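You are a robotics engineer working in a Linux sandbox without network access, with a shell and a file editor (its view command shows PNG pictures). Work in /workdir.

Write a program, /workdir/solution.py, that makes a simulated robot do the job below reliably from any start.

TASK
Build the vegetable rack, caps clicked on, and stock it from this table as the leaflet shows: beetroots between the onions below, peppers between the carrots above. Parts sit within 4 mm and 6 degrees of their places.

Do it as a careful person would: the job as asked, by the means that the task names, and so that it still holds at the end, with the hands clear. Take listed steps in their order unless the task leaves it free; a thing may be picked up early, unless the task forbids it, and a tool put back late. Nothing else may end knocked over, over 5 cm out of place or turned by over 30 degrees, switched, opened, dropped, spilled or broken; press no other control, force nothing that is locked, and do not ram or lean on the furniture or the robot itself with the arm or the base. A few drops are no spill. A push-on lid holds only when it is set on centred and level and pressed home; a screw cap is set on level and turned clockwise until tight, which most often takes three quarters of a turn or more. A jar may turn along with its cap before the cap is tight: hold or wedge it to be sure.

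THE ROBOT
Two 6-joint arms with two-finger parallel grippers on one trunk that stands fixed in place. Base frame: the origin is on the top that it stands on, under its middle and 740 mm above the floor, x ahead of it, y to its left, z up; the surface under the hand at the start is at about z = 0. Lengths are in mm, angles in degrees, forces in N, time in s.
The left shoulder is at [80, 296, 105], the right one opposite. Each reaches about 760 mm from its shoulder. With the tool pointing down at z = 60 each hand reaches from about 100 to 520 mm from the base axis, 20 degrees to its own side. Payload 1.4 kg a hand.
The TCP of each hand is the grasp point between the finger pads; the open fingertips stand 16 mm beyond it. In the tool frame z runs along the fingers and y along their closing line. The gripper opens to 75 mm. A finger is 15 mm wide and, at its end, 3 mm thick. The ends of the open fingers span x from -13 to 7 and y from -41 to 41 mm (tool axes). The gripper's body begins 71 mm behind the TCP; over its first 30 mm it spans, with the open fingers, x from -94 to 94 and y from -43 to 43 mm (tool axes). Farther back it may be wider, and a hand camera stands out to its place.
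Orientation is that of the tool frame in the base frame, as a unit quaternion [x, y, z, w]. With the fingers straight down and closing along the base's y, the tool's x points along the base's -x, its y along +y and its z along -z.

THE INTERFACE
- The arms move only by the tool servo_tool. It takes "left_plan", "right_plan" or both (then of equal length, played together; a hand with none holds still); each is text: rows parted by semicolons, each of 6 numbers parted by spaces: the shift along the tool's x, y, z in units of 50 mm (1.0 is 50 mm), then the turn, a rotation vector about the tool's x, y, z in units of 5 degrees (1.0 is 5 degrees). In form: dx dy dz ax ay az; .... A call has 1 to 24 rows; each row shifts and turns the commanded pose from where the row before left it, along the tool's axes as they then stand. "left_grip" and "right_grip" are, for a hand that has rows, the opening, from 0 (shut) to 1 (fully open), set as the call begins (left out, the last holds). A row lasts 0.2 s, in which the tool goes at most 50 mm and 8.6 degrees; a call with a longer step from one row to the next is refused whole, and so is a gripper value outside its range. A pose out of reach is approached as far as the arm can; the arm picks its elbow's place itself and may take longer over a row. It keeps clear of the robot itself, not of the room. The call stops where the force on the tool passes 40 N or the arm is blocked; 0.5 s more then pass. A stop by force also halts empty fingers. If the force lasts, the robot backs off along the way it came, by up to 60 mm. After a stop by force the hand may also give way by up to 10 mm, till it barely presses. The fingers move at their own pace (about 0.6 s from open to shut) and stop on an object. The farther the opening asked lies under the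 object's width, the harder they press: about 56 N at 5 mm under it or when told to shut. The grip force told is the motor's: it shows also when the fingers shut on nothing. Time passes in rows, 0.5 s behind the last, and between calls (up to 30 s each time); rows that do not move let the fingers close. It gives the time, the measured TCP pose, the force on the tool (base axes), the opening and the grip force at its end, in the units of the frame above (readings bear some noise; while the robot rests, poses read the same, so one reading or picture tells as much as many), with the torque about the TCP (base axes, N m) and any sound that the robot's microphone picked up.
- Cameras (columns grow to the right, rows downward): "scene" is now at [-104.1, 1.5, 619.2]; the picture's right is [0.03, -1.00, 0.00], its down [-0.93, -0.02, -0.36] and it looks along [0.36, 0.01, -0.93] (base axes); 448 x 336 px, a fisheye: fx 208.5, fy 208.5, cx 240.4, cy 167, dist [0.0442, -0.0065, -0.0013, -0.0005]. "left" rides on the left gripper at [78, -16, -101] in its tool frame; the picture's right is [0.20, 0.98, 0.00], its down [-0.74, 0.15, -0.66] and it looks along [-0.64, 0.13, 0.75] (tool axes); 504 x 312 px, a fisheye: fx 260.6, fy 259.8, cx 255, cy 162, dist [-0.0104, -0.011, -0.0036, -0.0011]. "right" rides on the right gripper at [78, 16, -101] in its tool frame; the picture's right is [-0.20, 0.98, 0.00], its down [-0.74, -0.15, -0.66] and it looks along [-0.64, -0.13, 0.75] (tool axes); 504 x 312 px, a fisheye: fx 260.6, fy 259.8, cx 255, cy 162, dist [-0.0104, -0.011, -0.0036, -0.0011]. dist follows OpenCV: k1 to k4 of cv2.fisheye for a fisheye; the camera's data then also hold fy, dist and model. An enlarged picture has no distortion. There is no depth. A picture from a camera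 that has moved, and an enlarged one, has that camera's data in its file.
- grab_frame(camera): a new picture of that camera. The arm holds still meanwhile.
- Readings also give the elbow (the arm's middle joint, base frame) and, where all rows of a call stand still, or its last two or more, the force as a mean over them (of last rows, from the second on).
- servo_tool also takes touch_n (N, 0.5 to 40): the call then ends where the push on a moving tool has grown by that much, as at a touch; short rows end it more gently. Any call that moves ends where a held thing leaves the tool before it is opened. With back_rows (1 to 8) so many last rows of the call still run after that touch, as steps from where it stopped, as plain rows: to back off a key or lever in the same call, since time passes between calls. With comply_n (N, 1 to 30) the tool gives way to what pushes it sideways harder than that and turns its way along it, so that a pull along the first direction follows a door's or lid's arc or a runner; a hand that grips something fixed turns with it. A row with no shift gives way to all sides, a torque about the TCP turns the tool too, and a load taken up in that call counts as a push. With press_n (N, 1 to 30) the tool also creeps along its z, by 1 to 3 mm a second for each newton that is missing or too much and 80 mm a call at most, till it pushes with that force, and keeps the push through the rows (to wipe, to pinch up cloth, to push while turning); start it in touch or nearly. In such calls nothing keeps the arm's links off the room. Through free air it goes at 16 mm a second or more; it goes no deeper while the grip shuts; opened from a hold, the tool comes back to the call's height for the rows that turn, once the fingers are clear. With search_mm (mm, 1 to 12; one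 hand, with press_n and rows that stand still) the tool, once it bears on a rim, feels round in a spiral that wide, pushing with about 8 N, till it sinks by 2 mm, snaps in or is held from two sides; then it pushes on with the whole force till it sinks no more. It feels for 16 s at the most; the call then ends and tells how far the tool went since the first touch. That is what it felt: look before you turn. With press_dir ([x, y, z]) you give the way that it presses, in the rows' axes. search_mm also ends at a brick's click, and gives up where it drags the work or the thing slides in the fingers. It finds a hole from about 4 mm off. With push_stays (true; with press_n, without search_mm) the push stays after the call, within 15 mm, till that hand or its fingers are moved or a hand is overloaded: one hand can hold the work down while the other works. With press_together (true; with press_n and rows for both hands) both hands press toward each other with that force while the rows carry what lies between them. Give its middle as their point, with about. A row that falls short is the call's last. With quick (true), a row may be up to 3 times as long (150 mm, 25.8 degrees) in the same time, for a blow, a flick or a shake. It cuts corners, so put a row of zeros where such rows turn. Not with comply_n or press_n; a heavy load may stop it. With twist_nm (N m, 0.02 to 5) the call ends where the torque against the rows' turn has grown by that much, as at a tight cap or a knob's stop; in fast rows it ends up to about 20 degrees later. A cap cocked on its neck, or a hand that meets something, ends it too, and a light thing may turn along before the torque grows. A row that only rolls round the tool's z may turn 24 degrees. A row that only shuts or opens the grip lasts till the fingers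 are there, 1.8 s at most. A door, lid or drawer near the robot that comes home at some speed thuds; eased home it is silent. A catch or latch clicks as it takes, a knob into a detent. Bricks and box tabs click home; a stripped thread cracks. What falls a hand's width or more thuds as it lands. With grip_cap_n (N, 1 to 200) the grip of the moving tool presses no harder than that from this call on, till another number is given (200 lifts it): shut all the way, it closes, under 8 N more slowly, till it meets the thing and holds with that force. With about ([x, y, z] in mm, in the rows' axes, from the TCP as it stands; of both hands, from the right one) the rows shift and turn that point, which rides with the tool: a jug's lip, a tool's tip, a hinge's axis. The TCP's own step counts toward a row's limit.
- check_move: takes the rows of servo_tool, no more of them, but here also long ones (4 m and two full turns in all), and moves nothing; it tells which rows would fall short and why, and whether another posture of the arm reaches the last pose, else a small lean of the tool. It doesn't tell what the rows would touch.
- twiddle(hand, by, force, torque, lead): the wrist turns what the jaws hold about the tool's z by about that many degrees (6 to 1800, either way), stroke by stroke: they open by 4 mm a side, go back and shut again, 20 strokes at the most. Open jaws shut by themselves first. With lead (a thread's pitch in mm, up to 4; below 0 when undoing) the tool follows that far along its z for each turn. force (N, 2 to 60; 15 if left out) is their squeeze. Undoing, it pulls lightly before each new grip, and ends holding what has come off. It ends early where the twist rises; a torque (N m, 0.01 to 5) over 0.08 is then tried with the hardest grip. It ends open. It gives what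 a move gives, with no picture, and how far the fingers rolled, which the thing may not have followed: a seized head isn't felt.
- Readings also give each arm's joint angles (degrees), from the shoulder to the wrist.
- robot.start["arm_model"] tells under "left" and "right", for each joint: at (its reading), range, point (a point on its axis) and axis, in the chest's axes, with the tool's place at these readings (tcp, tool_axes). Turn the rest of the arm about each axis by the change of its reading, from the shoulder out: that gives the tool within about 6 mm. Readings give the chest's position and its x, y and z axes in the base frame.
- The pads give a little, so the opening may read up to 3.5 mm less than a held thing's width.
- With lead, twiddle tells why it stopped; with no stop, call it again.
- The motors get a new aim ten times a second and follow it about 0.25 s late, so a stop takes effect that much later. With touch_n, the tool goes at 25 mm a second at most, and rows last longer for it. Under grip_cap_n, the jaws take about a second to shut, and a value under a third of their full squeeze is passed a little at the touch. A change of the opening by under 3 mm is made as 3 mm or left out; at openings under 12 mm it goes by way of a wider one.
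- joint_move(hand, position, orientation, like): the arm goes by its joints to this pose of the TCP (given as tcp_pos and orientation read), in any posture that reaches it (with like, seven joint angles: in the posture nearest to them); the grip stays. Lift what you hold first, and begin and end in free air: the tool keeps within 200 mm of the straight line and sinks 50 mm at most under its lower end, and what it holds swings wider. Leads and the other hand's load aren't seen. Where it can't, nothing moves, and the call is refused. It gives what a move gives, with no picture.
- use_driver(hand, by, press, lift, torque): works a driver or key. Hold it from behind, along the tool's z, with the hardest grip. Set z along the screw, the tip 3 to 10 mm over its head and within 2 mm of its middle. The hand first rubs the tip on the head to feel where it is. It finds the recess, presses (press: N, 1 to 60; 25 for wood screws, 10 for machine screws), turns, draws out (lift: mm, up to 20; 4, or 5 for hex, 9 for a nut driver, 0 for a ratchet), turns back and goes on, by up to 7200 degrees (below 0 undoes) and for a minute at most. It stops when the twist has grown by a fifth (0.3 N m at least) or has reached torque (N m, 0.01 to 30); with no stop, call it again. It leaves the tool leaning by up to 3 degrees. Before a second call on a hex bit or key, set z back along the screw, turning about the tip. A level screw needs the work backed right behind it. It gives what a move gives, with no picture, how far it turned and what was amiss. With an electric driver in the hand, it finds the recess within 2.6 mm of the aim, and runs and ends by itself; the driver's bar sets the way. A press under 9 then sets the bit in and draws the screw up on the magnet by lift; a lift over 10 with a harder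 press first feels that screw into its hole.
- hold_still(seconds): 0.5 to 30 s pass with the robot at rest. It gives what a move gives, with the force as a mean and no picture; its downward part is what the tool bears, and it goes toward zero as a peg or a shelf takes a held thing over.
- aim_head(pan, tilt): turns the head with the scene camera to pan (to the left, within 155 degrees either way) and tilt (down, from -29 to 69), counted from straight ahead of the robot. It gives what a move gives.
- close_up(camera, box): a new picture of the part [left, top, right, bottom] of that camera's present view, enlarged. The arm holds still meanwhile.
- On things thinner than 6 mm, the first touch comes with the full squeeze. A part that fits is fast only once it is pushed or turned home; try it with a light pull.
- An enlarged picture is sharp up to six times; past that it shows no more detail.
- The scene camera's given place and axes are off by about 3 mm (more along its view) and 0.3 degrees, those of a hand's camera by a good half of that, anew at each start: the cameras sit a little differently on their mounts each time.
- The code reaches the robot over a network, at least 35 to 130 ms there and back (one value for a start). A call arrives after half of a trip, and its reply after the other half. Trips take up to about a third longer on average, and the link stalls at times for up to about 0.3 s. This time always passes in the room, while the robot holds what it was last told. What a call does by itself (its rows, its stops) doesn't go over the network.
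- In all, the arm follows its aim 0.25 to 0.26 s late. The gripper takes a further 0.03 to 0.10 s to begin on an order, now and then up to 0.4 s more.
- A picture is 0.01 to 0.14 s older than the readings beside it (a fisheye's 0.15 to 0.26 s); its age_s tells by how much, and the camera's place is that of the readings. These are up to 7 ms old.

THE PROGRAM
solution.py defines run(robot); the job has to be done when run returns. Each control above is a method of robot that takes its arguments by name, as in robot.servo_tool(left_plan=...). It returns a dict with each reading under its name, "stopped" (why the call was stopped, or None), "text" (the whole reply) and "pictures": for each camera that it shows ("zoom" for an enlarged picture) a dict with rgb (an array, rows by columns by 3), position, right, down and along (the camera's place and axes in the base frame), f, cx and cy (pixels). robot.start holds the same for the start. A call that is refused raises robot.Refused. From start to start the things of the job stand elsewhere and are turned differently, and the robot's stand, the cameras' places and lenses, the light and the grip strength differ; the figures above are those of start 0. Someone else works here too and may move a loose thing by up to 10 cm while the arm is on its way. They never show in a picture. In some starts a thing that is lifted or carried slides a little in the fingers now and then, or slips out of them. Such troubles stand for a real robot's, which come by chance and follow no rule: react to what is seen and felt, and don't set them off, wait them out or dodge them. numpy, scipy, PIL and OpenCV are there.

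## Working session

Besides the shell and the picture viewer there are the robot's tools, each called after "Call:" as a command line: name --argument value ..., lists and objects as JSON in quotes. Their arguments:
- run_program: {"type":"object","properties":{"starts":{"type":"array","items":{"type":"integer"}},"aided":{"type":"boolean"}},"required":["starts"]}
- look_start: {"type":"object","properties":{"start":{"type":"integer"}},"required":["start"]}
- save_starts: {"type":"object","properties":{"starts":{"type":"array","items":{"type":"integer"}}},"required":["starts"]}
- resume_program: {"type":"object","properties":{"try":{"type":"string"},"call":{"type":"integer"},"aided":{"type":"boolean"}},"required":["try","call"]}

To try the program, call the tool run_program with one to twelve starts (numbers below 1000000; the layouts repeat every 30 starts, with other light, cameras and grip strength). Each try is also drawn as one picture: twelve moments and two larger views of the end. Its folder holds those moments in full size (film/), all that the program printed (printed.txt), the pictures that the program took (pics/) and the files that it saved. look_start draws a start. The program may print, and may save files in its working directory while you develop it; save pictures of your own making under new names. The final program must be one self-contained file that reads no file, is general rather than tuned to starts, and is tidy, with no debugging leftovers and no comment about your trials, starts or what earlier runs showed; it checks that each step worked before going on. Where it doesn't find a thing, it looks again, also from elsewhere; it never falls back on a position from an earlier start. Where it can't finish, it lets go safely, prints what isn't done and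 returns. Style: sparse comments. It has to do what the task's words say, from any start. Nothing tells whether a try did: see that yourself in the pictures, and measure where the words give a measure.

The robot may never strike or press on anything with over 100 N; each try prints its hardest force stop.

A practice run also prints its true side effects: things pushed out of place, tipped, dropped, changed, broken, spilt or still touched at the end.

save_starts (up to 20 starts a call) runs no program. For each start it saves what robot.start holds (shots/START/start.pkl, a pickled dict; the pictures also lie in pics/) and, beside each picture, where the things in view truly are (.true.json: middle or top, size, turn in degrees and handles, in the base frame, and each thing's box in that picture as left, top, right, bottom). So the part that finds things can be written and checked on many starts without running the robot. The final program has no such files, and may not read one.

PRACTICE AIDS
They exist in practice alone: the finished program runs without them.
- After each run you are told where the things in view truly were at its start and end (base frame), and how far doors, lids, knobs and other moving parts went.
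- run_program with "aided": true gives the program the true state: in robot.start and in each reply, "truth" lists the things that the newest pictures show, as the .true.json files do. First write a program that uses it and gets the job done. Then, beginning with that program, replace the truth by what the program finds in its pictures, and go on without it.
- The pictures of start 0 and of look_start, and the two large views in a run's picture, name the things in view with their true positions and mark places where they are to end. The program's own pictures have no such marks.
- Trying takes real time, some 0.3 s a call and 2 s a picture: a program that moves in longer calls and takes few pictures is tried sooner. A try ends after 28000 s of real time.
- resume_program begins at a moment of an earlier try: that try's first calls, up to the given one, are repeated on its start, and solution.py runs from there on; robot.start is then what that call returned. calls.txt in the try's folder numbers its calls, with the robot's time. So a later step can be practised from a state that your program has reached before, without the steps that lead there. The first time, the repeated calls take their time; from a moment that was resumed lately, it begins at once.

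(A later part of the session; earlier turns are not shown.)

View /workdir/runs/024_start81/film.png

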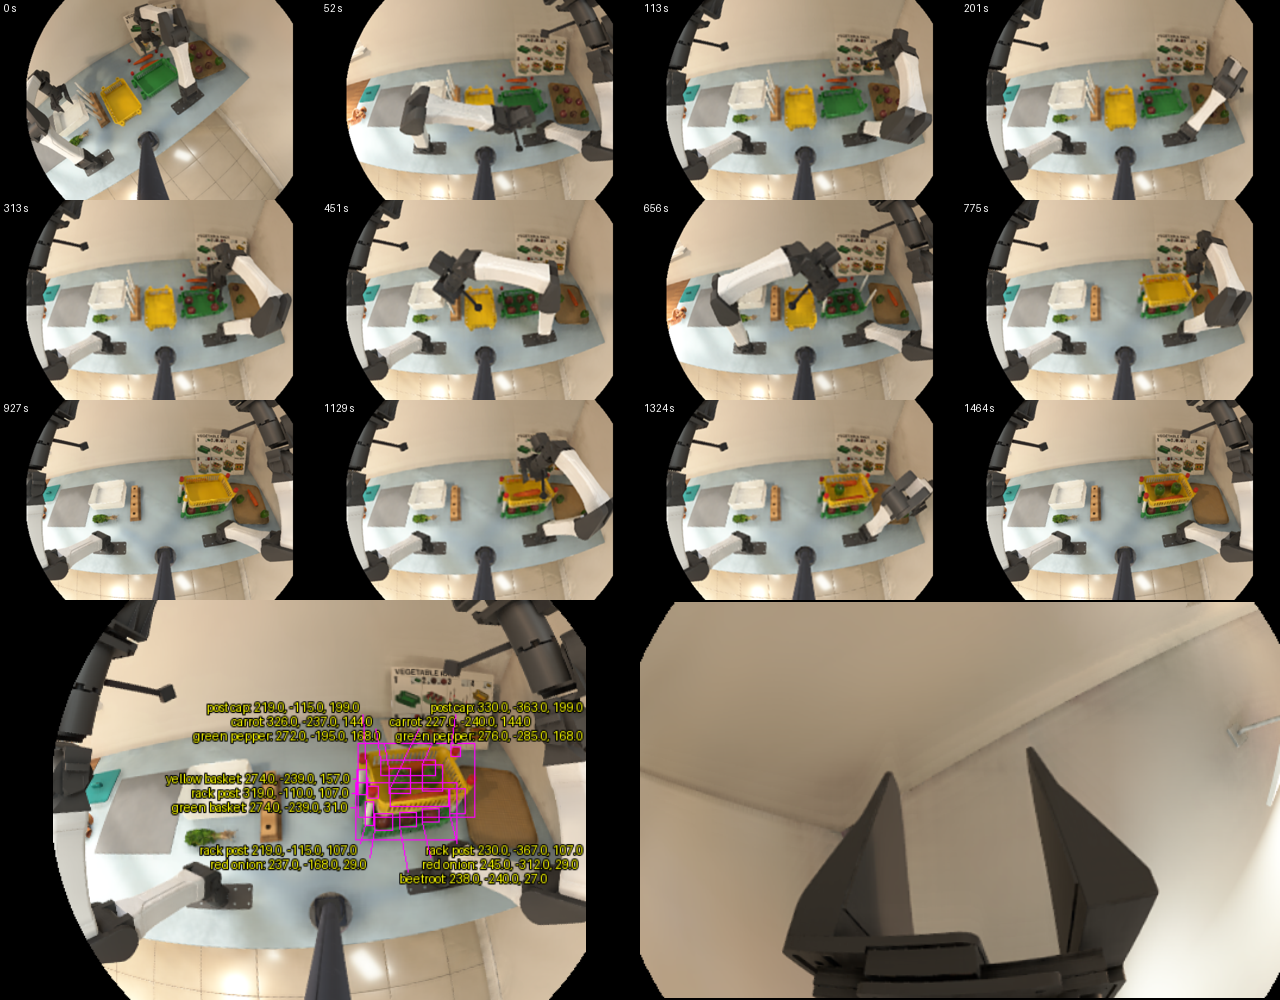

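```bash
cd /workdir && for s in 81 63; do grep -B14 -m2 "SETBACK something" runs/024_start$s/log.txt | grep -vE "fit |SNAP" | cut -c1-200; done; for s in 63 72 75; do echo == $s; grep -E "MEND|NUDGE|TAKE.*(carrot|pepper)|PLACED (carrot|pepper)|insist" runs/024_start$s/log.txt | sed 's/array//g' | cut -c1-190; done
```

```text
[599 888s] TAKE left cap (405.6 -138.4 0.0 h0.0 t0.0) -> (214.4 -112.5 190.8 h-88.1 t0.3) slot cost 4.1 7.2 pitch 55 55 [ 48  52  57  41  72 -27] [ 64  21  63  63  76 -19]
[599 888s]    route right 1 0.0s gaps [ 50.9 128.2]
[601 895s]    route left 2 0.1s gaps [103.8  87.1   7.5]
[604 902s]    recheck cap (407.5 -141.2 -0.0 h-0.0 t0.1) None
[605 905s]    slide z38 err [-0.5  1.5  1.8 -0.   0.3 -0.1] F [-5.   5.1 -0.7] open 42.5
[606 907s]    slide z20 err [-0.3  1.1  2.8  0.  -0.   0.2] F [-3.4  4.9  0. ] open 42.5
[608 909s]    settle err [ 0.1  0.5  1.  -0.  -0.  -0.1] F [1.  0.  1.3]
[610 911s]    fingers 0 -> 21.6 55.9
[611 913s]    slide z59 err [-1.1  2.1 -7.3  0.8  0.7  0.1] F [-4.1  2.8 -1.5] open 21.6 part [-1.3  2.4 -7.4]
[612 916s]    slide z19 err [-0.6  0.5  0.2  0.2  0.1  0. ] F [ 0.8 -0.3  2.2] open 21.6 part [-0.6  0.5  0.1]
[614 917s]    fingers 33.1 -> 32.6 0.0
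[615 920s]    slide z73 err [-1.1  0.3 -6.9  0.6  0.7  0.3] F [ 4.7 -5.3  0. ] open 32.6
[615 920s] SETBACK something came along with the cap
--
[628 927s]    room [array([830.,   0.,   0.]), array([   0. , -837.9,    0. ]), array([ 597.3, -465. ,  119.9])] missing {}
[628 927s] TAKE left cap (405.9 -140.8 0.1 h-80.0 t0.2) -> (213.8 -112.5 190.4 h-88.2 t0.3) slot cost 4.1 7.1 pitch 55 55 [ 48  53  55  42  72 -27] [ 64  21  64  63  76 -19]
[628 927s]    route left 2 0.0s gaps [103.7  88.5   8.6]
[631 940s]    recheck cap (406.6 -141.4 0.0 h-80.0 t0.2) None
[632 942s]    slide z38 err [-0.7  2.1  2.3  0.2  0.1  0.2] F [-4.6  5.9 -1.5] open 41.6
[633 944s]    slide z20 err [-0.1  1.5  2.8  0.1  0.   0.2] F [-9.1  9.1 -0.9] open 41.6
[636 948s]    settle err [ 0.   1.1 -0.8  0.2  0.2  0.1] F [-2.   2.3  0.3]
[638 949s]    fingers 0 -> 21.5 55.9
[639 951s]    slide z59 err [ 0.9  1.3 -7.2  0.5  0.4  0.1] F [-3.5  4.3 -1.2] open 21.5 part [ 0.8  1.5 -7.2]
[640 954s]    slide z19 err [-0.3  0.2  0.5 -0.  -0.  -0. ] F [ 4.2 -2.8  2.4] open 21.5 part [-0.3  0.2  0.5]
[642 956s]    fingers 33.0 -> 32.5 0.2
[643 960s]    slide z73 err [-0.7  0.6 -7.2  0.6  0.4  0.1] F [ 4.5 -5.1  0.2] open 32.5
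[643 960s] SETBACK something came along with the cap
[620 893s] TAKE left cap (525.9 46.2 0.0 h0.0 t0.0) -> (298.9 84.2 189.9 h-9.9 t0.1) slot cost 3.1 4.7 pitch 60 60 [29 41 76 34 89 -1] [ 48  -3  90  69 107  35]
[620 893s]    route right 1 0.0s gaps [ 49.6 135.6]
[622 901s]    route left 1 0.1s gaps [121.6  37.1]
[625 908s]    recheck cap (527.3 44.6 -0.1 h-0.0 t0.1) ([426.0, 93.0, 9.0], array([-101.3,   48.4,    0.1]), -71.0, 0)
[626 910s]    slide z39 err [-0.8  2.5 -4.7  0.1  0.5  0. ] F [-7.2  3.8 -0.3] open 42.0
[627 912s]    slide z20 err [-0.9  1.8 -3.   0.1  0.4 -0.1] F [-5.8  3.5  0.3] open 42.0
[632 918s]    settle err [-0.9  2.   0.2  0.3  0.4  0.1] F [-4.9  2.6 -1.6]
[634 920s]    fingers 0 -> 21.3 55.0
[635 922s]    slide z61 err [-2.4  2.1 -9.3  0.5  0.9  0. ] F [-0.2  0.5 -2.4] open 21.3 part [-2.7  2.3 -9.4]
[636 925s]    slide z21 err [-0.1  0.  -1.  -0.1 -0.3 -0. ] F [1.3 0.9 3. ] open 21.3 part [ 0. -0. -1.]
[638 927s]    fingers 32.8 -> 33.2 0.1
[639 930s]    slide z76 err [-0.1  1.6 -5.2  0.4  0.8  0.1] F [ 5.3 -3.4  0.9] open 33.2
[639 930s] SETBACK something came along with the cap
--
[651 937s]    room [array([840.,   0.,   0.]), array([   0. , -674.4,    0. ]), array([ 622.3, -210. ,  119.9])] missing {}
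[651 937s] TAKE left cap (525.9 46.2 0.0 h0.0 t0.0) -> (298.7 84.6 189.6 h-9.9 t0.1) slot cost 3.1 4.8 pitch 60 60 [29 41 76 34 89 -1] [ 48  -3  90  69 107  35]
[651 937s]    route left 1 0.0s gaps [122.   37.1]
[654 948s]    recheck cap (527.6 45.3 -0.1 h-0.0 t0.1) ([426.0, 93.0, 9.0], array([-101.6,   47.8,    0.1]), -71.0, 0)
[655 950s]    slide z39 err [-0.9  2.  -3.6 -0.1  0.4 -0. ] F [-6.7  4.5 -1.1] open 42.3
[656 952s]    slide z20 err [-1.2  0.2 -3.1 -0.2  0.4 -0.2] F [-5.9  3.1  0.3] open 42.3
[657 954s]    settle err [ 1.1  0.1 -1.1 -0.3 -0.2 -0.1] F [-2.5  2.1  0. ]
[659 955s]    fingers 0 -> 21.3 55.2
[660 957s]    slide z59 err [-0.6  3.  -7.   0.4  0.7  0.2] F [-0.2 -0.2 -1.2] open 21.3 part [-0.8  3.2 -7.1]
[661 961s]    slide z19 err [-0.9  0.5 -0.9 -0.   0.  -0.1] F [-1.4 -0.1  2.7] open 21.3 part [-0.9  0.4 -0.9]
[663 962s]    fingers 32.8 -> 33.2 0.0
[664 965s]    slide z74 err [-1.9  2.2 -8.   0.4  0.9 -0.1] F [ 4.9 -3.  -0.4] open 33.2
[664 965s] SETBACK something came along with the cap
== 63
[205 306s] MEND onion [ 2.8 -1.3  0. ] misfit 0.78 0 TRUE (([3.1, 0.3, 0. ]), 177.0, 16)
[317 460s] TAKE right carrot (410.4 -50.4 14.0 h88.6 t90.0) -> (160.0 150.0 14.0 h0.0 t90.0) SPOT cost 0.2 7.7 pitch 75 75 [ 36  39  74  58  77 -54] [ 74  44  65  66 103  72]
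[342 520s] PLACED carrot (157.7 149.3 14.0 h-151.2 t90.0) local LOOSE misfit -1.00 TRUE ([157.0, 150.0, 14.0], ([-0.7,  0.7,  0. ]), -180.0, 9)
[832 1183s] TAKE left carrot (158.7 149.5 14.0 h1.6 t90.0) -> (234.4 -55.6 143.7 h-10.7 t89.9) slot cost 1.5 7.3 pitch 66 66 [ 51 -28 149  40 103  55] [ 62  27  65  68  76 -11]
[862 1234s] PLACED carrot (233.5 -54.8 144.0 h82.3 t90.0) local [ -0.3 -11.3   1.3] misfit 2.84 TRUE (([  0. , -10. ,  -2.1]), 100.0, 10)
[862 1234s] MEND carrot [ -0.3 -11.3   1.3] misfit 2.84 0 TRUE (([  0. , -10. ,  -2.1]), 100.0, 10)
[862 1234s] NUDGE [ -0.3 -11.3   1.3] right cost 1.1 pitch 67
[876 1266s]    insist err [ 0.1  0.3  1.3 -0.  -0.3 -0.2] F [ 0.2 -2.5 -0.6]
[878 1270s] TAKE right carrot (475.7 -56.0 14.0 h-89.8 t90.0) -> (321.5 -40.5 144.3 h3.7 t90.0) slot cost 1.5 3.4 pitch 73 73 [ 35  40  77  50  99 -58] [ 51  12  88  68 100 -52]
[910 1319s] PLACED carrot (322.3 -37.8 143.7 h-78.4 t89.7) local [ 0.6 -3.3  2.7] misfit 1.07 TRUE (([ 0. , -1.8,  0. ]), 100.0, 10)
[925 1328s] MEND carrot [-0.1 -1.5 -3.8] misfit 1.02 1 TRUE (([ 0. , -0.5, -4.5]), 100.0, 10)
[925 1328s] MEND carrot [-0.1 -1.5 -3.8] misfit 1.02 2 TRUE (([ 0. , -0.5, -4.5]), 100.0, 10)
[925 1328s] MEND carrot [-0.1 -1.5 -3.8] misfit 1.02 3 TRUE (([ 0. , -0.5, -4.5]), 100.0, 10)
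[925 1328s] MEND carrot [ 0.5 -3.2 -0.1] misfit 0.81 0 TRUE (([ 0. , -1.8,  0. ]), 100.0, 10)
[925 1328s] MEND carrot [ 0.5 -3.2 -0.1] misfit 0.81 1 TRUE (([ 0. , -1.8,  0. ]), 100.0, 10)
[925 1328s] TAKE right pepper (304.7 -317.0 42.0 h0.0 t0.0) -> (278.5 -92.6 168.5 h40.0 t0.2) slot cost 0.2 0.4 pitch 70 70 [ -5 -10 132  39  88  -5] [42 -1 95 67 90  2]
[948 1371s] PLACED pepper (281.8 -90.6 168.1 h-0.0 t0.0) local [ 1.3 -2.7 -0.1] misfit 0.75 TRUE (([-0.1, -2.4,  0. ]), 75.0, 3)
[948 1371s] TAKE right pepper (217.0 -494.4 42.0 h0.0 t0.0) -> (264.0 -5.7 168.0 h50.1 t0.2) slot cost 0.6 0.6 pitch 60 60 [-44 -16 138  34 108  32] [54  1 95 54 91  4]
[976 1418s] PLACED pepper (263.6 -3.0 168.1 h0.0 t0.0) local [ 2.6 -0.2 -0. ] misfit 0.65 TRUE (([ 1.5, -0.9,  0. ]), 124.0, 3)
== 72
[259 404s] TAKE left carrot (411.3 51.0 14.0 h89.2 t90.0) -> (460.0 390.0 14.0 h90.0 t90.0) SPOT cost 0.1 6.7 pitch 82 82 [ 35  37  77  62  84 -53] [ -13   34   82   66   83 -101]
[283 462s] PLACED carrot (462.4 391.4 13.9 h89.5 t89.8) local LOOSE misfit -1.00 TRUE ([463.0, 388.0, 14.0], ([ 0.6, -3.4,  0.1]), -90.0, 9)
[698 1067s] TAKE left carrot (461.4 392.6 14.0 h90.9 t90.0) -> (230.1 54.0 145.1 h168.1 t90.0) slot cost 0.8 6.4 pitch 68 68 [-14  34  83  59 112  79] [ 57   3  94  66  74 -40]
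[725 1120s] PLACED carrot (228.4 51.2 145.0 h-98.7 t90.0) local [ -0.  -19.   -3.1] misfit 4.80 TRUE (([  0. , -18.6,  -6.2]), 77.0, 9)
[725 1120s] MEND carrot [ -0.  -19.   -3.1] misfit 4.80 0 TRUE (([  0. , -18.6,  -6.2]), 77.0, 9)
[725 1120s] NUDGE [ -0.  -19.   -3.1] left cost 1.2 pitch 68
[740 1148s]    insist err [-2.1  3.3  0.3  0.4  0.   0.2] F [-0.6  2.2  0.1]
[742 1152s] TAKE left carrot (496.3 51.7 14.0 h-86.5 t90.0) -> (307.9 36.4 145.2 h80.7 t90.1) slot cost 2.4 4.3 pitch 71 71 [ 37  47  64  52  95 -49] [ 57  12  86  65  97 -45]
[774 1202s] PLACED carrot (309.0 38.4 145.0 h87.3 t90.0) local [-0.  -1.2  1.9] misfit 0.56 TRUE (([-1. , -1.2,  0.5]), 77.0, 10)
[786 1211s] MEND carrot [ 0.2  2.3 -2.3] misfit 0.82 1 TRUE (([-1. ,  3.4, -4.1]), 76.0, 10)
[786 1211s] TAKE right pepper (330.6 -201.3 42.0 h0.0 t0.0) -> (268.5 90.3 169.1 h57.4 t0.1) slot cost 0.5 0.5 pitch 60 60 [ 21 -13 136  27  90   1] [63 20 72 59 92  5]
[810 1254s] PLACED pepper (268.8 91.9 169.4 h-0.0 t0.1) local [ 1.8 -0.1 -0.1] misfit 0.45 TRUE (([-0.1,  0.9,  0. ]), 63.0, 3)
[810 1254s] TAKE right pepper (215.0 -360.8 42.0 h0.0 t0.0) -> (249.1 4.4 169.2 h57.4 t0.2) slot cost 0.4 0.5 pitch 70 70 [-15 -26 141  61 109  74] [59 10 81 69 89  2]
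[836 1299s] PLACED pepper (252.4 6.5 169.1 h0.0 t0.0) local [ 2.1 -2.3  0. ] misfit 0.77 TRUE (([ 2.3, -1.4,  0. ]), 132.0, 3)
[849 1308s] MEND carrot [ 0.2  2.7 -2.8] misfit 0.98 3 TRUE (([-1. ,  2.7, -2.9]), 76.0, 9)
[849 1308s] MEND pepper [ 2.3 -1.8  0. ] misfit 0.72 0 TRUE (([ 2.3, -1.4,  0. ]), 132.0, 3)
[849 1308s] TAKE left pepper (252.0 6.8 168.9 h0.0 t0.1) -> (249.8 4.9 168.9 h-52.6 t0.1) slot cost 0.3 0.5 pitch 70 70 [57  9 83 68 92  7] [57  9 83 68 91  5]
[875 1348s] PLACED pepper (248.1 3.7 168.9 h-0.0 t0.0) local [-1.3  1.3  0. ] misfit 0.46 TRUE (([-1.3,  0.8,  0. ]), 130.0, 3)
[887 1356s] MEND carrot [-0.2 -2.5 -3. ] misfit 0.98 3 TRUE (([-1. , -1.2,  0.5]), 77.0, 10)
== 75
[259 401s] TAKE right carrot (411.1 -238.5 14.0 h86.6 t90.0) -> (340.0 -630.0 18.0 h-90.0 t90.0) SPOT cost 0.2 12.5 pitch 82 82 [ 13  21 102  56  83 -74] [-53  38  73  62  95  36]
[281 454s] PLACED carrot (338.7 -630.1 18.0 h-50.3 t90.0) local LOOSE misfit -1.00 TRUE ([344.0, -629.0, 18.0], ([ 5.3,  1.1, -0. ]), 90.0, 9)
[705 1063s] TAKE right carrot (337.8 -629.4 18.0 h-88.4 t90.0) -> (241.0 -275.7 144.6 h163.2 t90.1) slot cost 3.1 12.2 pitch 67 68 [-59  28  93  38  83  31] [ -2 -38 123  75 100  74]
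[734 1116s] PLACED carrot (241.3 -274.8 144.5 h-70.5 t90.0) local [  0.  -38.4   0.9] misfit 9.60 TRUE (([  0. , -38.6,  -0.6]), 102.0, 10)
[734 1116s] MEND carrot [  0.  -38.4   0.9] misfit 9.60 0 TRUE (([  0. , -38.6,  -0.6]), 102.0, 10)
[734 1116s] NUDGE [  0.  -38.4   0.9] right cost 1.1 pitch 73
[747 1144s]    insist err [ 0.1 -0.1  0.2  0.3 -0.2  0. ] F [ 0.8 -2.1  1.5]
[749 1150s] TAKE right carrot (478.1 -263.0 14.0 h-89.0 t90.0) -> (302.0 -263.3 144.1 h-158.1 t89.9) slot cost 2.2 4.1 pitch 73 74 [  6  18 109  36  91 -89] [  8 -24 118  70  88 -96]
[777 1193s] PLACED carrot (300.5 -261.8 144.1 h-75.9 t89.6) local [0.  0.7 1.9] misfit 0.50 TRUE (([ 0. ,  1.2, -1.2]), 101.0, 10)
[788 1203s] TAKE right pepper (153.2 -683.7 42.0 h0.0 t0.0) -> (261.6 -316.3 168.4 h-8.3 t0.1) slot cost 0.5 0.5 pitch 60 60 [-77  11 112  27  92   2] [ -4 -34 119  66  93   4]
[817 1255s] PLACED pepper (264.0 -316.8 168.9 h-0.0 t0.1) local [-1.2 -2.5 -0. ] misfit 0.69 TRUE (([-1.7, -3.6,  0. ]), 56.0, 3)
[817 1255s] TAKE right pepper (268.8 -524.3 42.0 h0.0 t0.0) -> (243.4 -229.9 168.9 h21.7 t0.1) slot cost 0.5 0.5 pitch 60 60 [-50  -9 133  27  85  -9] [ 22 -35 119  67  90   0]
[851 1309s] PLACED pepper (245.4 -229.9 168.6 h-0.0 t0.0) local [-0.3 -1.7  0. ] misfit 0.43 TRUE (([-0.5, -2.1,  0. ]), 87.0, 3)
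[864 1316s] MEND pepper [-0.8 -3.5 -0. ] misfit 0.91 0 TRUE (([-2.5, -2.4,  0. ]), 56.0, 3)
[864 1316s] TAKE right pepper (265.5 -316.2 168.6 h-0.1 t0.2) -> (261.9 -316.1 168.6 h-8.4 t0.0) slot cost 0.5 0.5 pitch 60 60 [ -7 -33 118  66  87  -6] [ -4 -34 119  66  93   4]
[892 1360s] PLACED pepper (261.0 -317.6 168.8 h0.0 t0.0) local [-1.2  1.  -0.1] misfit 0.40 TRUE (([-2.5, -2.4,  0. ]), 48.0, 3)
[904 1368s] MEND pepper [-1.  -3.1 -0. ] misfit 0.82 1 TRUE (([-2.5, -2.4,  0. ]), 48.0, 3)
[904 1368s] TAKE right pepper (265.3 -316.7 168.7 h-0.0 t0.2) -> (262.0 -316.3 168.7 h-8.3 t0.1) slot cost 0.5 0.5 pitch 60 60 [ -3 -33 118  66  93   6] [ -4 -34 119  66  92   4]
[930 1408s] PLACED pepper (258.5 -318.5 169.0 h-0.0 t0.0) local [-1.4  3.6 -0.1] misfit 0.97 TRUE (([-4.3, -1. ,  0. ]), 50.0, 3)
```

```bash
cd /workdir && cat src/p2_vision.py
```

```text
# ------------------------------------------------------------------ shapes

class Shape:
    """A thing as a union of convex parts, true to rough mm; edges mislead inside a box of half size blurred."""

    def __init__(self, colour, parts, rough=0.1, blurred=(0, 0, 0)):
        self.colour, self.rough, self.blurred = colour, rough, blurred
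        self.points = np.vstack(parts)
        self.cuts = np.cumsum([0] + [len(part) for part in parts])


def ring(radius, z, centre=(0, 0), count=32):
    angle = np.arange(count) * 2 * np.pi / count
    return np.c_[centre[0] + radius * np.cos(angle), centre[1] + radius * np.sin(angle), np.full(count, z)]


def turned(profile, centre=(0, 0)):
    return np.vstack([ring(radius, z, centre) for z, radius in profile])


def ball(radius, height, middle):
    angle = np.radians(np.arange(-82.5, 90, 15))
    return turned(zip(middle + height / 2 * np.sin(angle), radius * np.cos(angle)))


def bars(length, width, low, high, count=8):
    ends = np.linspace(-length / 2, length / 2, count + 1)
    return [grid(pair, (-width / 2, width / 2), (low, high)) for pair in zip(ends, ends[1:])]


def basket_wall(z, out):
    """Half length, half width and corner radius of a basket's wall."""
    grown = 0.099 * z + out
    return 107.5 + grown, 72.7 + grown, 10.7 + grown


def rounded_loop(a, b, radius, z):
    pieces = []
    for k, sign in enumerate(((1, 1), (-1, 1), (-1, -1), (1, -1))):
        angle = np.radians(90 * k + np.linspace(0, 90, 6))
        arc = np.multiply(sign, (a - radius, b - radius)) + radius * np.c_[np.cos(angle), np.sin(angle)]
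        following = arc[-1] * ((1, -1) if k % 2 else (-1, 1))
        pieces += [arc, np.linspace(arc[-1], following, 9 if k % 2 else 13)[1:-1]]
    loop = np.vstack(pieces)
    return np.c_[loop, np.full(len(loop), z)]


def basket_shape(colour, lug_radius, lug_foot):
    half, low, high = 0.92, 14.45, 47.8
    parts = []

    def band(loops, indices=None):
        for i in indices or range(len(loops[0])):
            parts.append(np.array([loop[j] for loop in loops for j in (i - 1, i)]))

    def wall(z, out):
        return rounded_loop(*basket_wall(z, out), z)

    parts.append(np.vstack([wall(0, 0), wall(FLOOR, 0)]))
    band([wall(0, 0), wall(0, -2 * half), wall(low, half), wall(low, -half)])
    band([wall(z, out) for z in (high, 59.8) for out in (-half, half)])
    band([rounded_loop(114.8 + x, 79.9 + x, 18 + x, 59.8 + y) for x, y, _ in ring(2.1, 0, count=12)])
    slots = ((15, 12.55, 6.28), (10, 11.83, 5.7))
    for side in range(4):
        (count, pitch, width), other = slots[side % 2], slots[1 - side % 2]
        first = (1 - count) / 2 * pitch - width / 2
        faces = []
        for z, out in itertools.product((low, high), (-half, half)):
            a, b, radius = basket_wall(z, out)
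            a, b = (b, a) if side % 2 else (a, b)
            angle = np.radians(np.linspace(180, 90, 4))
            line = [(-a, (other[0] - 1) / 2 * other[1] + other[2] / 2)]
            line += list(np.c_[radius - a + radius * np.cos(angle), b - radius + radius * np.sin(angle)])
            line += [(first + k * pitch + e, b) for k in range(count) for e in (0, width)]
            faces.append(apply(turn("z", 90 * side), np.c_[line, np.full(len(line), z)]))
        band(faces, [*range(1, 6), *range(7, len(faces[0]), 2)])
    for x, y in LUGS:
        parts.append(turned([(lug_foot, lug_radius), (RIM, lug_radius)], (x, y)))
        parts.append(grid((x, np.sign(x) * 113), (y - 1.5, y + 1.5), (lug_foot + 2, RIM - 2)))
    return Shape(colour, parts, blurred=(112, 80, 12))


LUGS = grid((-126.5, 126.5), (-50, 50))
RIM, FLOOR, RING_FOOT = 62.0, 4.0, 43.8
POST_LENGTH, SHOULDER = 190.0, 158.5
HOLDER_PLACES, HOLDER_FLOOR = (-90, -30, 30, 90), 6.0
# A carrot's sections: place along it, the middle's offsets downward and sideways, radius.
CARROT = np.array([(-74.4, 5.7, 0.1, 2.8), (-68, 5.0, 0.1, 6.9), (-50, 3.3, -1.0, 10), (-25, 0.7, -2.5, 11.7),
                   (0, -0.5, -2.6, 13.7), (25, -1.5, -1.8, 14.5), (45, -1.9, -0.7, 14.8), (60, -1.5, 0.2, 14.1),
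                   (68, -2.0, 0.7, 12.6), (73, -2.8, 0.1, 8.3)])


def basket_screens():
    """A basket's floor and walls, each as a plane's normal and offset and as the corners of what it hides."""
    screens = [((0, 0, 1), 0, rounded_loop(*basket_wall(0, 1), 0))]
    for side in range(4):
        (a, b), (c, d) = (basket_wall(z, out)[:2][::1 - 2 * (side % 2)] for z, out in ((0, 1), (RIM, 3)))
        corners = np.vstack([grid((-a, a), (b, b - 3), [0]), grid((-c, c), (d, d - 6), [RIM + 1])])
        screens.append((turn("z", 90 * side)[:3, 1], d - 3, apply(turn("z", 90 * side), corners)))
    return screens


SCREENS = basket_screens()
LUG_HULLS = {kind: np.array([turned([(foot, 13), (RIM, 13)], lug) for lug in LUGS])
             for kind, foot in (("green", 0), ("yellow", RING_FOOT))}
SHAPES = {
    "green": basket_shape("green", 11.5, 0.0),
    "yellow": basket_shape("yellow", 12.0, RING_FOOT),
    "holder": Shape("wood", bars(240, 64, 0, 5) + bars(231, 40, 0, 35.5)),
    "post": Shape("white", [turned([(z, 7.5), (z + SHOULDER / 8, 7.5)]) for z in np.arange(8) * SHOULDER / 8]
                  + [turned([(SHOULDER, 4.8), (186, 4.8), (POST_LENGTH, 2.4)])], 0.25),
    "cap": Shape("ruddy", [turned([(0, 10.7), (14, 10.8), (18, 10)])], 0.3),
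    "onion": Shape("purple", [ball(25, 45, -2)], 0.8),
    "beetroot": Shape("purple", [ball(23, 43, -1.5)], 1.0),
    "pepper": Shape("pepper", [turned([(-36, 11.6), (-34, 16), (-26, 20.7), (-14, 25), (0, 26.7), (10, 25),
                                       (17, 20.6), (19.5, 15.3)])], 0.8),
    "carrot": Shape("orange", [np.vstack([ring(radius, z, (x, y)) for z, x, y, radius in CARROT[first:last]])
                               for first, last in ((0, 3), (2, 4), (3, 5), (4, 6), (5, 10))], 0.5),
}


# ------------------------------------------------------------------ vision

# Limits (from 0 to 1, from 1 to 0) on magenta = log(rb / gg) and warmth = log(r / b) / 2.
COLOURS = {
    "green": {"magenta": (-9, -8, -0.8, -0.3), "warmth": (-9, -8, 0.15, 0.35)},
    "yellow": {"magenta": (-9, -8, -0.8, -0.4), "warmth": (0.3, 0.55, 8, 9), "redness": (-0.05, 0.1, 8, 9)},
    "pepper": {"magenta": (-9, -8, -0.65, -0.4), "warmth": (0.1, 0.22, 8, 9), "redness": (-9, -8, 0.03, 0.15)},
    "orange": {"magenta": (-0.8, -0.55, 0.3, 0.6), "warmth": (0.5, 0.65, 8, 9)},
    "red": {"magenta": (0.45, 0.8, 8, 9), "warmth": (0.3, 0.5, 8, 9)},
    "ruddy": {"redness": (0.1, 0.25, 8, 9), "magenta": (-0.05, 0.15, 8, 9)},
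    "purple": {"magenta": (-0.14, -0.02, 8, 9), "warmth": (0.12, 0.24, 0.62, 0.75)},
    "dusky": {"magenta": (-0.65, -0.4, 8, 9), "redness": (-0.12, 0.05, 8, 9), "warmth": (0.08, 0.2, 0.62, 0.75)},
    "wood": {"magenta": (-0.55, -0.4, 0.03, 0.15), "warmth": (0.14, 0.24, 0.62, 0.75)},
    "wicker": {"warmth": (0.2, 0.36, 0.7, 0.9)},
    "white": {"magenta": (-0.6, -0.35, 0.05, 0.2), "warmth": (-0.12, -0.04, 0.3, 0.4), "light": (50, 70, 998, 999)},
}
FAINT = ("white", "ruddy")  # Edges of these colours are told by contrast.
SCATTER = np.random.default_rng(0).normal(size=(2000, 6)) * np.linspace(0, 1, 2000)[:, None] ** 0.2


class Shot:
    """A picture with its camera's pose, the doubt in that pose and the robot's outline."""

    def __init__(self, picture, pose, doubt):
        self.rgb = picture["rgb"].astype(np.float32)
        self.size = np.array(self.rgb.shape[1::-1])
        self.focal = np.array([picture["f"], picture.get("fy", picture["f"])])
        self.centre = np.array([picture["cx"], picture["cy"]]) - 0.5
        self.bend = picture["dist"] if picture.get("model") == "fisheye" else None
        self.pose, self.doubt = pose, doubt
        self.hidden = np.zeros(self.rgb.shape[:2], np.uint8)
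        smooth = cv2.GaussianBlur(self.rgb, (0, 0), 0.7)
        r, g, b = np.moveaxis(np.log(smooth + 6), -1, 0)
        self.maps = {"magenta": r + b - 2 * g, "warmth": (r - b) / 2, "redness": r - g, "light": smooth.max(-1)}

    @property
    def eye(self):
        return self.pose[:3, 3]

    def colour(self, name):
        if name not in self.maps:
            self.maps[name] = np.min([np.minimum(ramp(self.maps[key], a, b), ramp(self.maps[key], d, c))
                                      for key, (a, b, c, d) in COLOURS[name].items()], 0)
        return self.maps[name]

    def pixels(self, points):
        local = (points - self.eye) @ self.pose[:3, :3]
        flat, depth = local[..., :2], local[..., 2:]
        if self.bend is None:
            return self.centre + self.focal * flat / np.maximum(depth, 1)
        radius = norm(flat, axis=-1, keepdims=True) + 1e-9
        angle = np.minimum(np.arctan2(radius, depth), 1.5)
        angle = angle * np.polyval([*self.bend[::-1], 1], angle ** 2)
        return self.centre + self.focal * flat * angle / radius

    def sample(self, image, pixels, how=cv2.INTER_LINEAR):
        flat = np.asarray(pixels, np.float32).reshape(-1, 2)
        padded = np.resize(flat, (len(flat) // 1024 + 1, 1024, 2))
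        values = cv2.remap(image, padded, None, how, borderMode=cv2.BORDER_REPLICATE)
        return values.reshape((-1,) + image.shape[2:])[:len(flat)].reshape(pixels.shape[:-1] + image.shape[2:])

    def shows(self, pixels, border=3):
        inside = ((pixels >= border) & (pixels < self.size - 1 - border)).all(-1)
        return inside & (self.sample(self.hidden, pixels, cv2.INTER_NEAREST) == 0)

    def without(self, parts):
        """The same picture, with what the convex parts cover counted as unseen."""
        shot = copy.copy(self)
        shot.hidden = self.hidden.copy()
        for part in parts:
            front = part[(part - self.eye) @ self.pose[:3, 2] > 12]
            if len(front) > 2:
                corners = np.clip(self.pixels(front), -20000, 20000).astype(np.int32)
                cv2.fillConvexPoly(shot.hidden, cv2.convexHull(corners), 1)
        return shot

    def tinted(self, region):
        """The same picture, allowing for the green light on purple things within a convex region."""
        shot = copy.copy(self)
        inside = self.without([region]).hidden > self.hidden
        shot.maps = {**self.maps, "purple": np.where(inside, self.colour("dusky"), self.colour("purple"))}
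        return shot

    def seen_share(self, shape, pose):
        return self.shows(self.pixels(apply(pose, shape.points))).mean()

    def box(self, points, margin):
        """A square part of the picture round points, for an enlarged picture."""
        pixels = np.clip(self.pixels(points), 0, self.size)
        low, high = pixels.min(0), pixels.max(0)
        size = np.minimum(max((high - low).max() + 2 * margin, self.size[0] / 6), self.size)
        corner = np.clip((low + high - size) / 2, 0, self.size - size)
        return [int(value) for value in (*corner, *(corner + size))]

    def plan(self, name, height, area, pitch):
        """The map of that name as seen from above, at a height; also the points looked at."""
        xs, ys = (np.arange(low, high, pitch) for low, high in area)
        points = np.stack(np.broadcast_arrays(xs[:, None], ys, height), -1)
        pixels = self.pixels(points)
        return self.sample(self.colour(name), pixels) * self.shows(pixels, 0), points

    def outline(self, shape, pose, gap=1.4, pitch=4.0):
        """Points of the shape's silhouette that have gap pixels free outside, with pixels and normals."""
        pixels = np.clip(self.pixels(apply(pose, shape.points)), -2500, 2500).astype(np.float32)
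        fine = np.round((pixels * 3 + 1) * 16).astype(np.int32)
        mask = np.zeros(self.size[::-1] * 3, np.uint8)
        edges = []
        for first, last in zip(shape.cuts, shape.cuts[1:]):
            hull = first + cv2.convexHull(pixels[first:last], returnPoints=False)[:, 0]
            cv2.fillConvexPoly(mask, fine[hull], 1, 8, 4)
            edges.append(np.c_[hull, np.append(hull[1:], hull[0])])
        a, b = np.vstack(edges).T
        along = pixels[b] - pixels[a]
        length = norm(along, axis=1)
        run = np.cumsum(length)
        marks = np.arange(pitch / 2, run[-1], pitch)
        k = np.searchsorted(run, marks)
        share = ((run[k] - marks) / length[k])[:, None]
        points = shape.points[a[k]] * share + shape.points[b[k]] * (1 - share)
        normals = unit(along[k, ::-1] * (1, -1))
        spots = self.pixels(apply(pose, points))
        probes = spots[:, None] + np.r_[-1.4, np.linspace(0.6, gap, 6)][:, None] * normals[:, None]
        covered = self.sample(mask, probes * 3 + 1, cv2.INTER_NEAREST) > 0
        good = covered[:, 0] & ~covered[:, 1:].any(1) & self.shows(spots) & self.shows(probes[:, 0])
        good &= (np.abs(points) >= shape.blurred).any(1)
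        return points[good], spots[good], normals[good]

    def edges(self, colour, spots, normals, reach):
        """Where the edge lies along each normal, to a fraction of a pixel, and whether it is clear."""
        offsets = np.arange(-reach - 2, reach + 2.1, 0.5)
        lines = spots[:, None] + offsets[:, None] * normals[:, None]
        inner = np.r_[np.ones(4), np.zeros(5)][None].astype(np.float32) / 4
        drop = inner - inner[:, ::-1]
        share = self.sample(self.colour(colour), lines)
        if colour in FAINT:
            contrast = norm(cv2.filter2D(self.sample(self.rgb, lines), -1, drop), axis=-1)
            strength = cv2.filter2D(share, -1, inner) * contrast / (contrast + 9)
        else:
            strength = cv2.filter2D(share, -1, drop)
        strength, offsets = strength[:, 4:-4], offsets[4:-4]
        best = np.argmax(strength * (1 - 0.3 * np.abs(offsets) / reach), 1)
        found = spots + offsets[best, None] * normals
        near = np.arange(-2, 2.1, 0.25)
        rgb = self.sample(self.rgb, found[:, None] + near[:, None] * normals[:, None], cv2.INTER_CUBIC)
        if colour not in FAINT:
            rgb = rgb - 0.7 * rgb.mean(-1, keepdims=True)
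        across = rgb[:, -3:].mean(1) - rgb[:, :3].mean(1)
        slope = np.maximum(np.einsum("ijk,ik->ij", np.diff(rgb, axis=1), across), 0) ** 2
        found = found + (slope @ (near[1:] - 0.125) / (slope.sum(1) + 1e-9))[:, None] * normals
        return found, strength[np.arange(len(best)), best] > 0.45

    def scores(self, shape, pose, candidates, depths=(1.5, 4.0)):
        """How well the silhouette fits the picture at each of the candidate poses near pose."""
        points, spots, normals = self.outline(shape, pose, gap=8, pitch=3)
        if len(points) < 12:
            return np.zeros(len(candidates))
        keep = np.linspace(0, len(points) - 1, min(len(points), 90)).astype(int)
        points, normals = points[keep], normals[keep]
        zoom = self.focal[0] / distance(self.pose, pose)
        spots = self.pixels(apply(candidates, points))
        image, total, count = self.colour(shape.colour), 0, 0
        for depth in depths:
            inner, outer = (spots + sign * max(depth * zoom, 1) * normals for sign in (-1, 1))
            if shape.colour in FAINT:
                contrast = norm(self.sample(self.rgb, inner) - self.sample(self.rgb, outer), axis=-1)
                value = self.sample(image, inner) * contrast / (contrast + 9)
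            else:
                value = self.sample(image, inner) - 0.7 * self.sample(image, outer)
            seen = self.shows(inner) & self.shows(outer)
            for basket in {"green", "yellow"} - {shape.colour}:
                seen &= self.sample(self.colour(basket), inner) < 0.9
            total, count = total + (value * seen).sum(1), count + seen.sum(1)
        return total / np.maximum(count, 0.7 * len(depths) * len(points))

    def search(self, shape, pose, candidates, depths=(1.5, 4.0)):
        scores = self.scores(shape, pose, candidates, depths)
        return candidates[scores.argmax()], scores.max()

    def fit(self, shape, pose, cover, start=None, reaches=(6, 4, 3, 2, 2)):
        """Updates a pose and its covariance by the silhouette's edges; also tells the share that matched."""
        prior = inv(cover)
        nudges = np.vstack([np.zeros(6), 0.01 * np.eye(6)])
        now, swell = pose if start is None else start, np.zeros(3)
        slack = max(0.6, shape.rough * self.focal[0] / distance(self.pose, pose))
        for reach in np.maximum(reaches, round(3 * slack)):
            points, spots, normals = self.outline(shape, now, gap=1.4 if reach <= 3 else 2.5 * reach)
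            if len(points) < 12:
                return pose, cover, 0.0
            found, clear = self.edges(shape.colour, spots, normals, reach)
            # All edges may seem a little too far out, more so at one end: three more unknowns.
            sides = (spots - spots.mean(0)) / np.ptp(spots, axis=0).max()
            ways = slack * np.c_[np.full(len(spots), 0.45 + 1.5 * shape.rough), 1.2 * sides].T
            for _ in range(3):
                misses = ((self.pixels(apply(stepped(now, nudges), points)) - found) * normals).sum(-1)
                rates, misses = np.vstack([(misses[1:] - misses[0]) / 0.01, ways]), misses[0] + swell @ ways
                weights = clear / (1 + (misses / max(slack, reach / 4)) ** 2)
                weights *= min(1, 60 / (weights.sum() + 1e-9)) / slack ** 2
                info = (rates * weights) @ rates.T + np.diag([0] * 6 + [1] * 3)
                pull = rates @ (weights * misses) + np.r_[prior @ step_between(pose, now), swell]
                change = -np.linalg.solve(info + np.pad(prior, (0, 3)), pull)
                now, swell = stepped(now, change[:6]), swell + change[6:]
        matched = (clear & (np.abs(misses) < 2 * slack)).sum() / max(len(points), 30)
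        info = info[:6, :6] - info[:6, 6:] @ np.linalg.solve(info[6:, 6:], info[6:, :6])
        doubt = carried(self.doubt, self.pose, now) + np.diag([shape.rough ** 2 / 4] * 3 + [0] * 3)
        blur = inv(np.eye(6) + info @ doubt)
        cover = inv(prior + blur @ info)
        return stepped(pose, cover @ blur @ (info + prior) @ step_between(pose, now)), cover, matched

    def locate(self, shape, pose, cover):
        """Searches as far as cover allows, then fits."""
        root = np.linalg.cholesky(cover + carried(self.doubt, self.pose, pose))
        start, size = pose, np.ptp(shape.points, axis=0).min()
        for scale, depth in ((1.4, min(size / 4, 8)), (0.35, 4)):
            start, _ = self.search(shape, start, stepped(start, scale * SCATTER @ root.T), (depth / 2.5, depth))
        return self.fit(shape, pose, cover, start)


def patches(share, points, closing=1):
    """The connected patches of a plan view, each as its points."""
    kernel = cv2.getStructuringElement(cv2.MORPH_ELLIPSE, (2 * closing + 1,) * 2)
    mask = cv2.morphologyEx((share > 0.5).astype(np.uint8), cv2.MORPH_CLOSE, kernel)
    mask = cv2.morphologyEx(mask, cv2.MORPH_OPEN, np.ones((3, 3), np.uint8))
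    count, labels, stats, _ = cv2.connectedComponentsWithStats(mask)
    return [points[labels == k] for k in range(1, count) if stats[k, cv2.CC_STAT_AREA] > 20]


def frame_of(patch):
    """Pose, length and width of the smallest rectangle round a patch."""
    (x, y), (length, width), angle = cv2.minAreaRect(patch[:, :2].astype(np.float32))
    if width > length:
        length, width, angle = width, length, angle + 90
    return shift(x, y, patch[0, 2]) @ turn("z", angle), length, width


# How each loose thing may rest: its pose over the surface, and the height at which it looks widest.
RESTS = {
    "onion": [(shift(z=25), 25)],
    "beetroot": [(shift(z=23), 23)],
    "pepper": [(shift(z=38), 35)],
    "carrot": [(shift(z=14) @ turn("y", 90), 14)],
    "cap": [(shift(), 9)],
}
RED_OF_CAP = Shape("red", [turned([(0, 10.3), (17.5, 10.4)])])


def detect(shot, kind, floor, area):
    """Poses and scores of the things of a kind that rest at the height floor."""
    shape, found = RED_OF_CAP if kind == "cap" else SHAPES[kind], []
    size = np.ptp(shape.points, axis=0)
    for rest, middle in RESTS[kind]:
        for patch in patches(*shot.plan(shape.colour, floor + middle, area, 2), 2):
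            if not 0.2 < 4 * len(patch) / (size[0] * size[2]) < 16:
                continue
            centre = shift(*patch.mean(0)[:2], floor)
            if tilt(rest) < 45:
                places = np.unique((patch[:, None, :2] + grid((-4, 4), (-4, 4))).reshape(-1, 2), axis=0)
                places = places[::len(places) // 2500 + 1]
                trials = [(centre @ rest, shift(places[:, 0], places[:, 1], floor) @ rest)]
            else:
                x, y, angle = grid(span(15, 2.5), span(10, 2), span(9, 3)).T
                axis = np.linalg.eigh(np.cov(patch[:, :2].T))[1][:, 1]
                along = np.degrees(np.arctan2(axis[1], axis[0]))
                frames = [centre @ turn("z", along + flip) @ shift(end) for flip, end in grid((0, 180), span(60, 30))]
                trials = [(frame @ rest, frame @ shift(x, y) @ turn("z", angle) @ rest) for frame in frames]
            poses = np.vstack([candidates for _, candidates in trials])
            scores = np.concatenate([shot.scores(shape, pose, candidates, (1.5, 4, size[0] / 4))
                                     * (0.7 + 0.3 * shot.seen_share(shape, pose)) for pose, candidates in trials])
            while scores.max() > 0.45:
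                best = scores.argmax()
                found.append((poses[best], scores[best]))
                scores[(np.abs(apply(inv(poses[best]), poses[:, :3, 3])) < 0.8 * size).all(1)] = 0
    return found


def purple_kind(shot, pose):
    spots = shot.pixels(pose[:3, 3] + grid(*[span(12, 6)] * 3))
    return "onion" if np.median(shot.sample(shot.maps["magenta"], spots)) > 0.25 else "beetroot"
```

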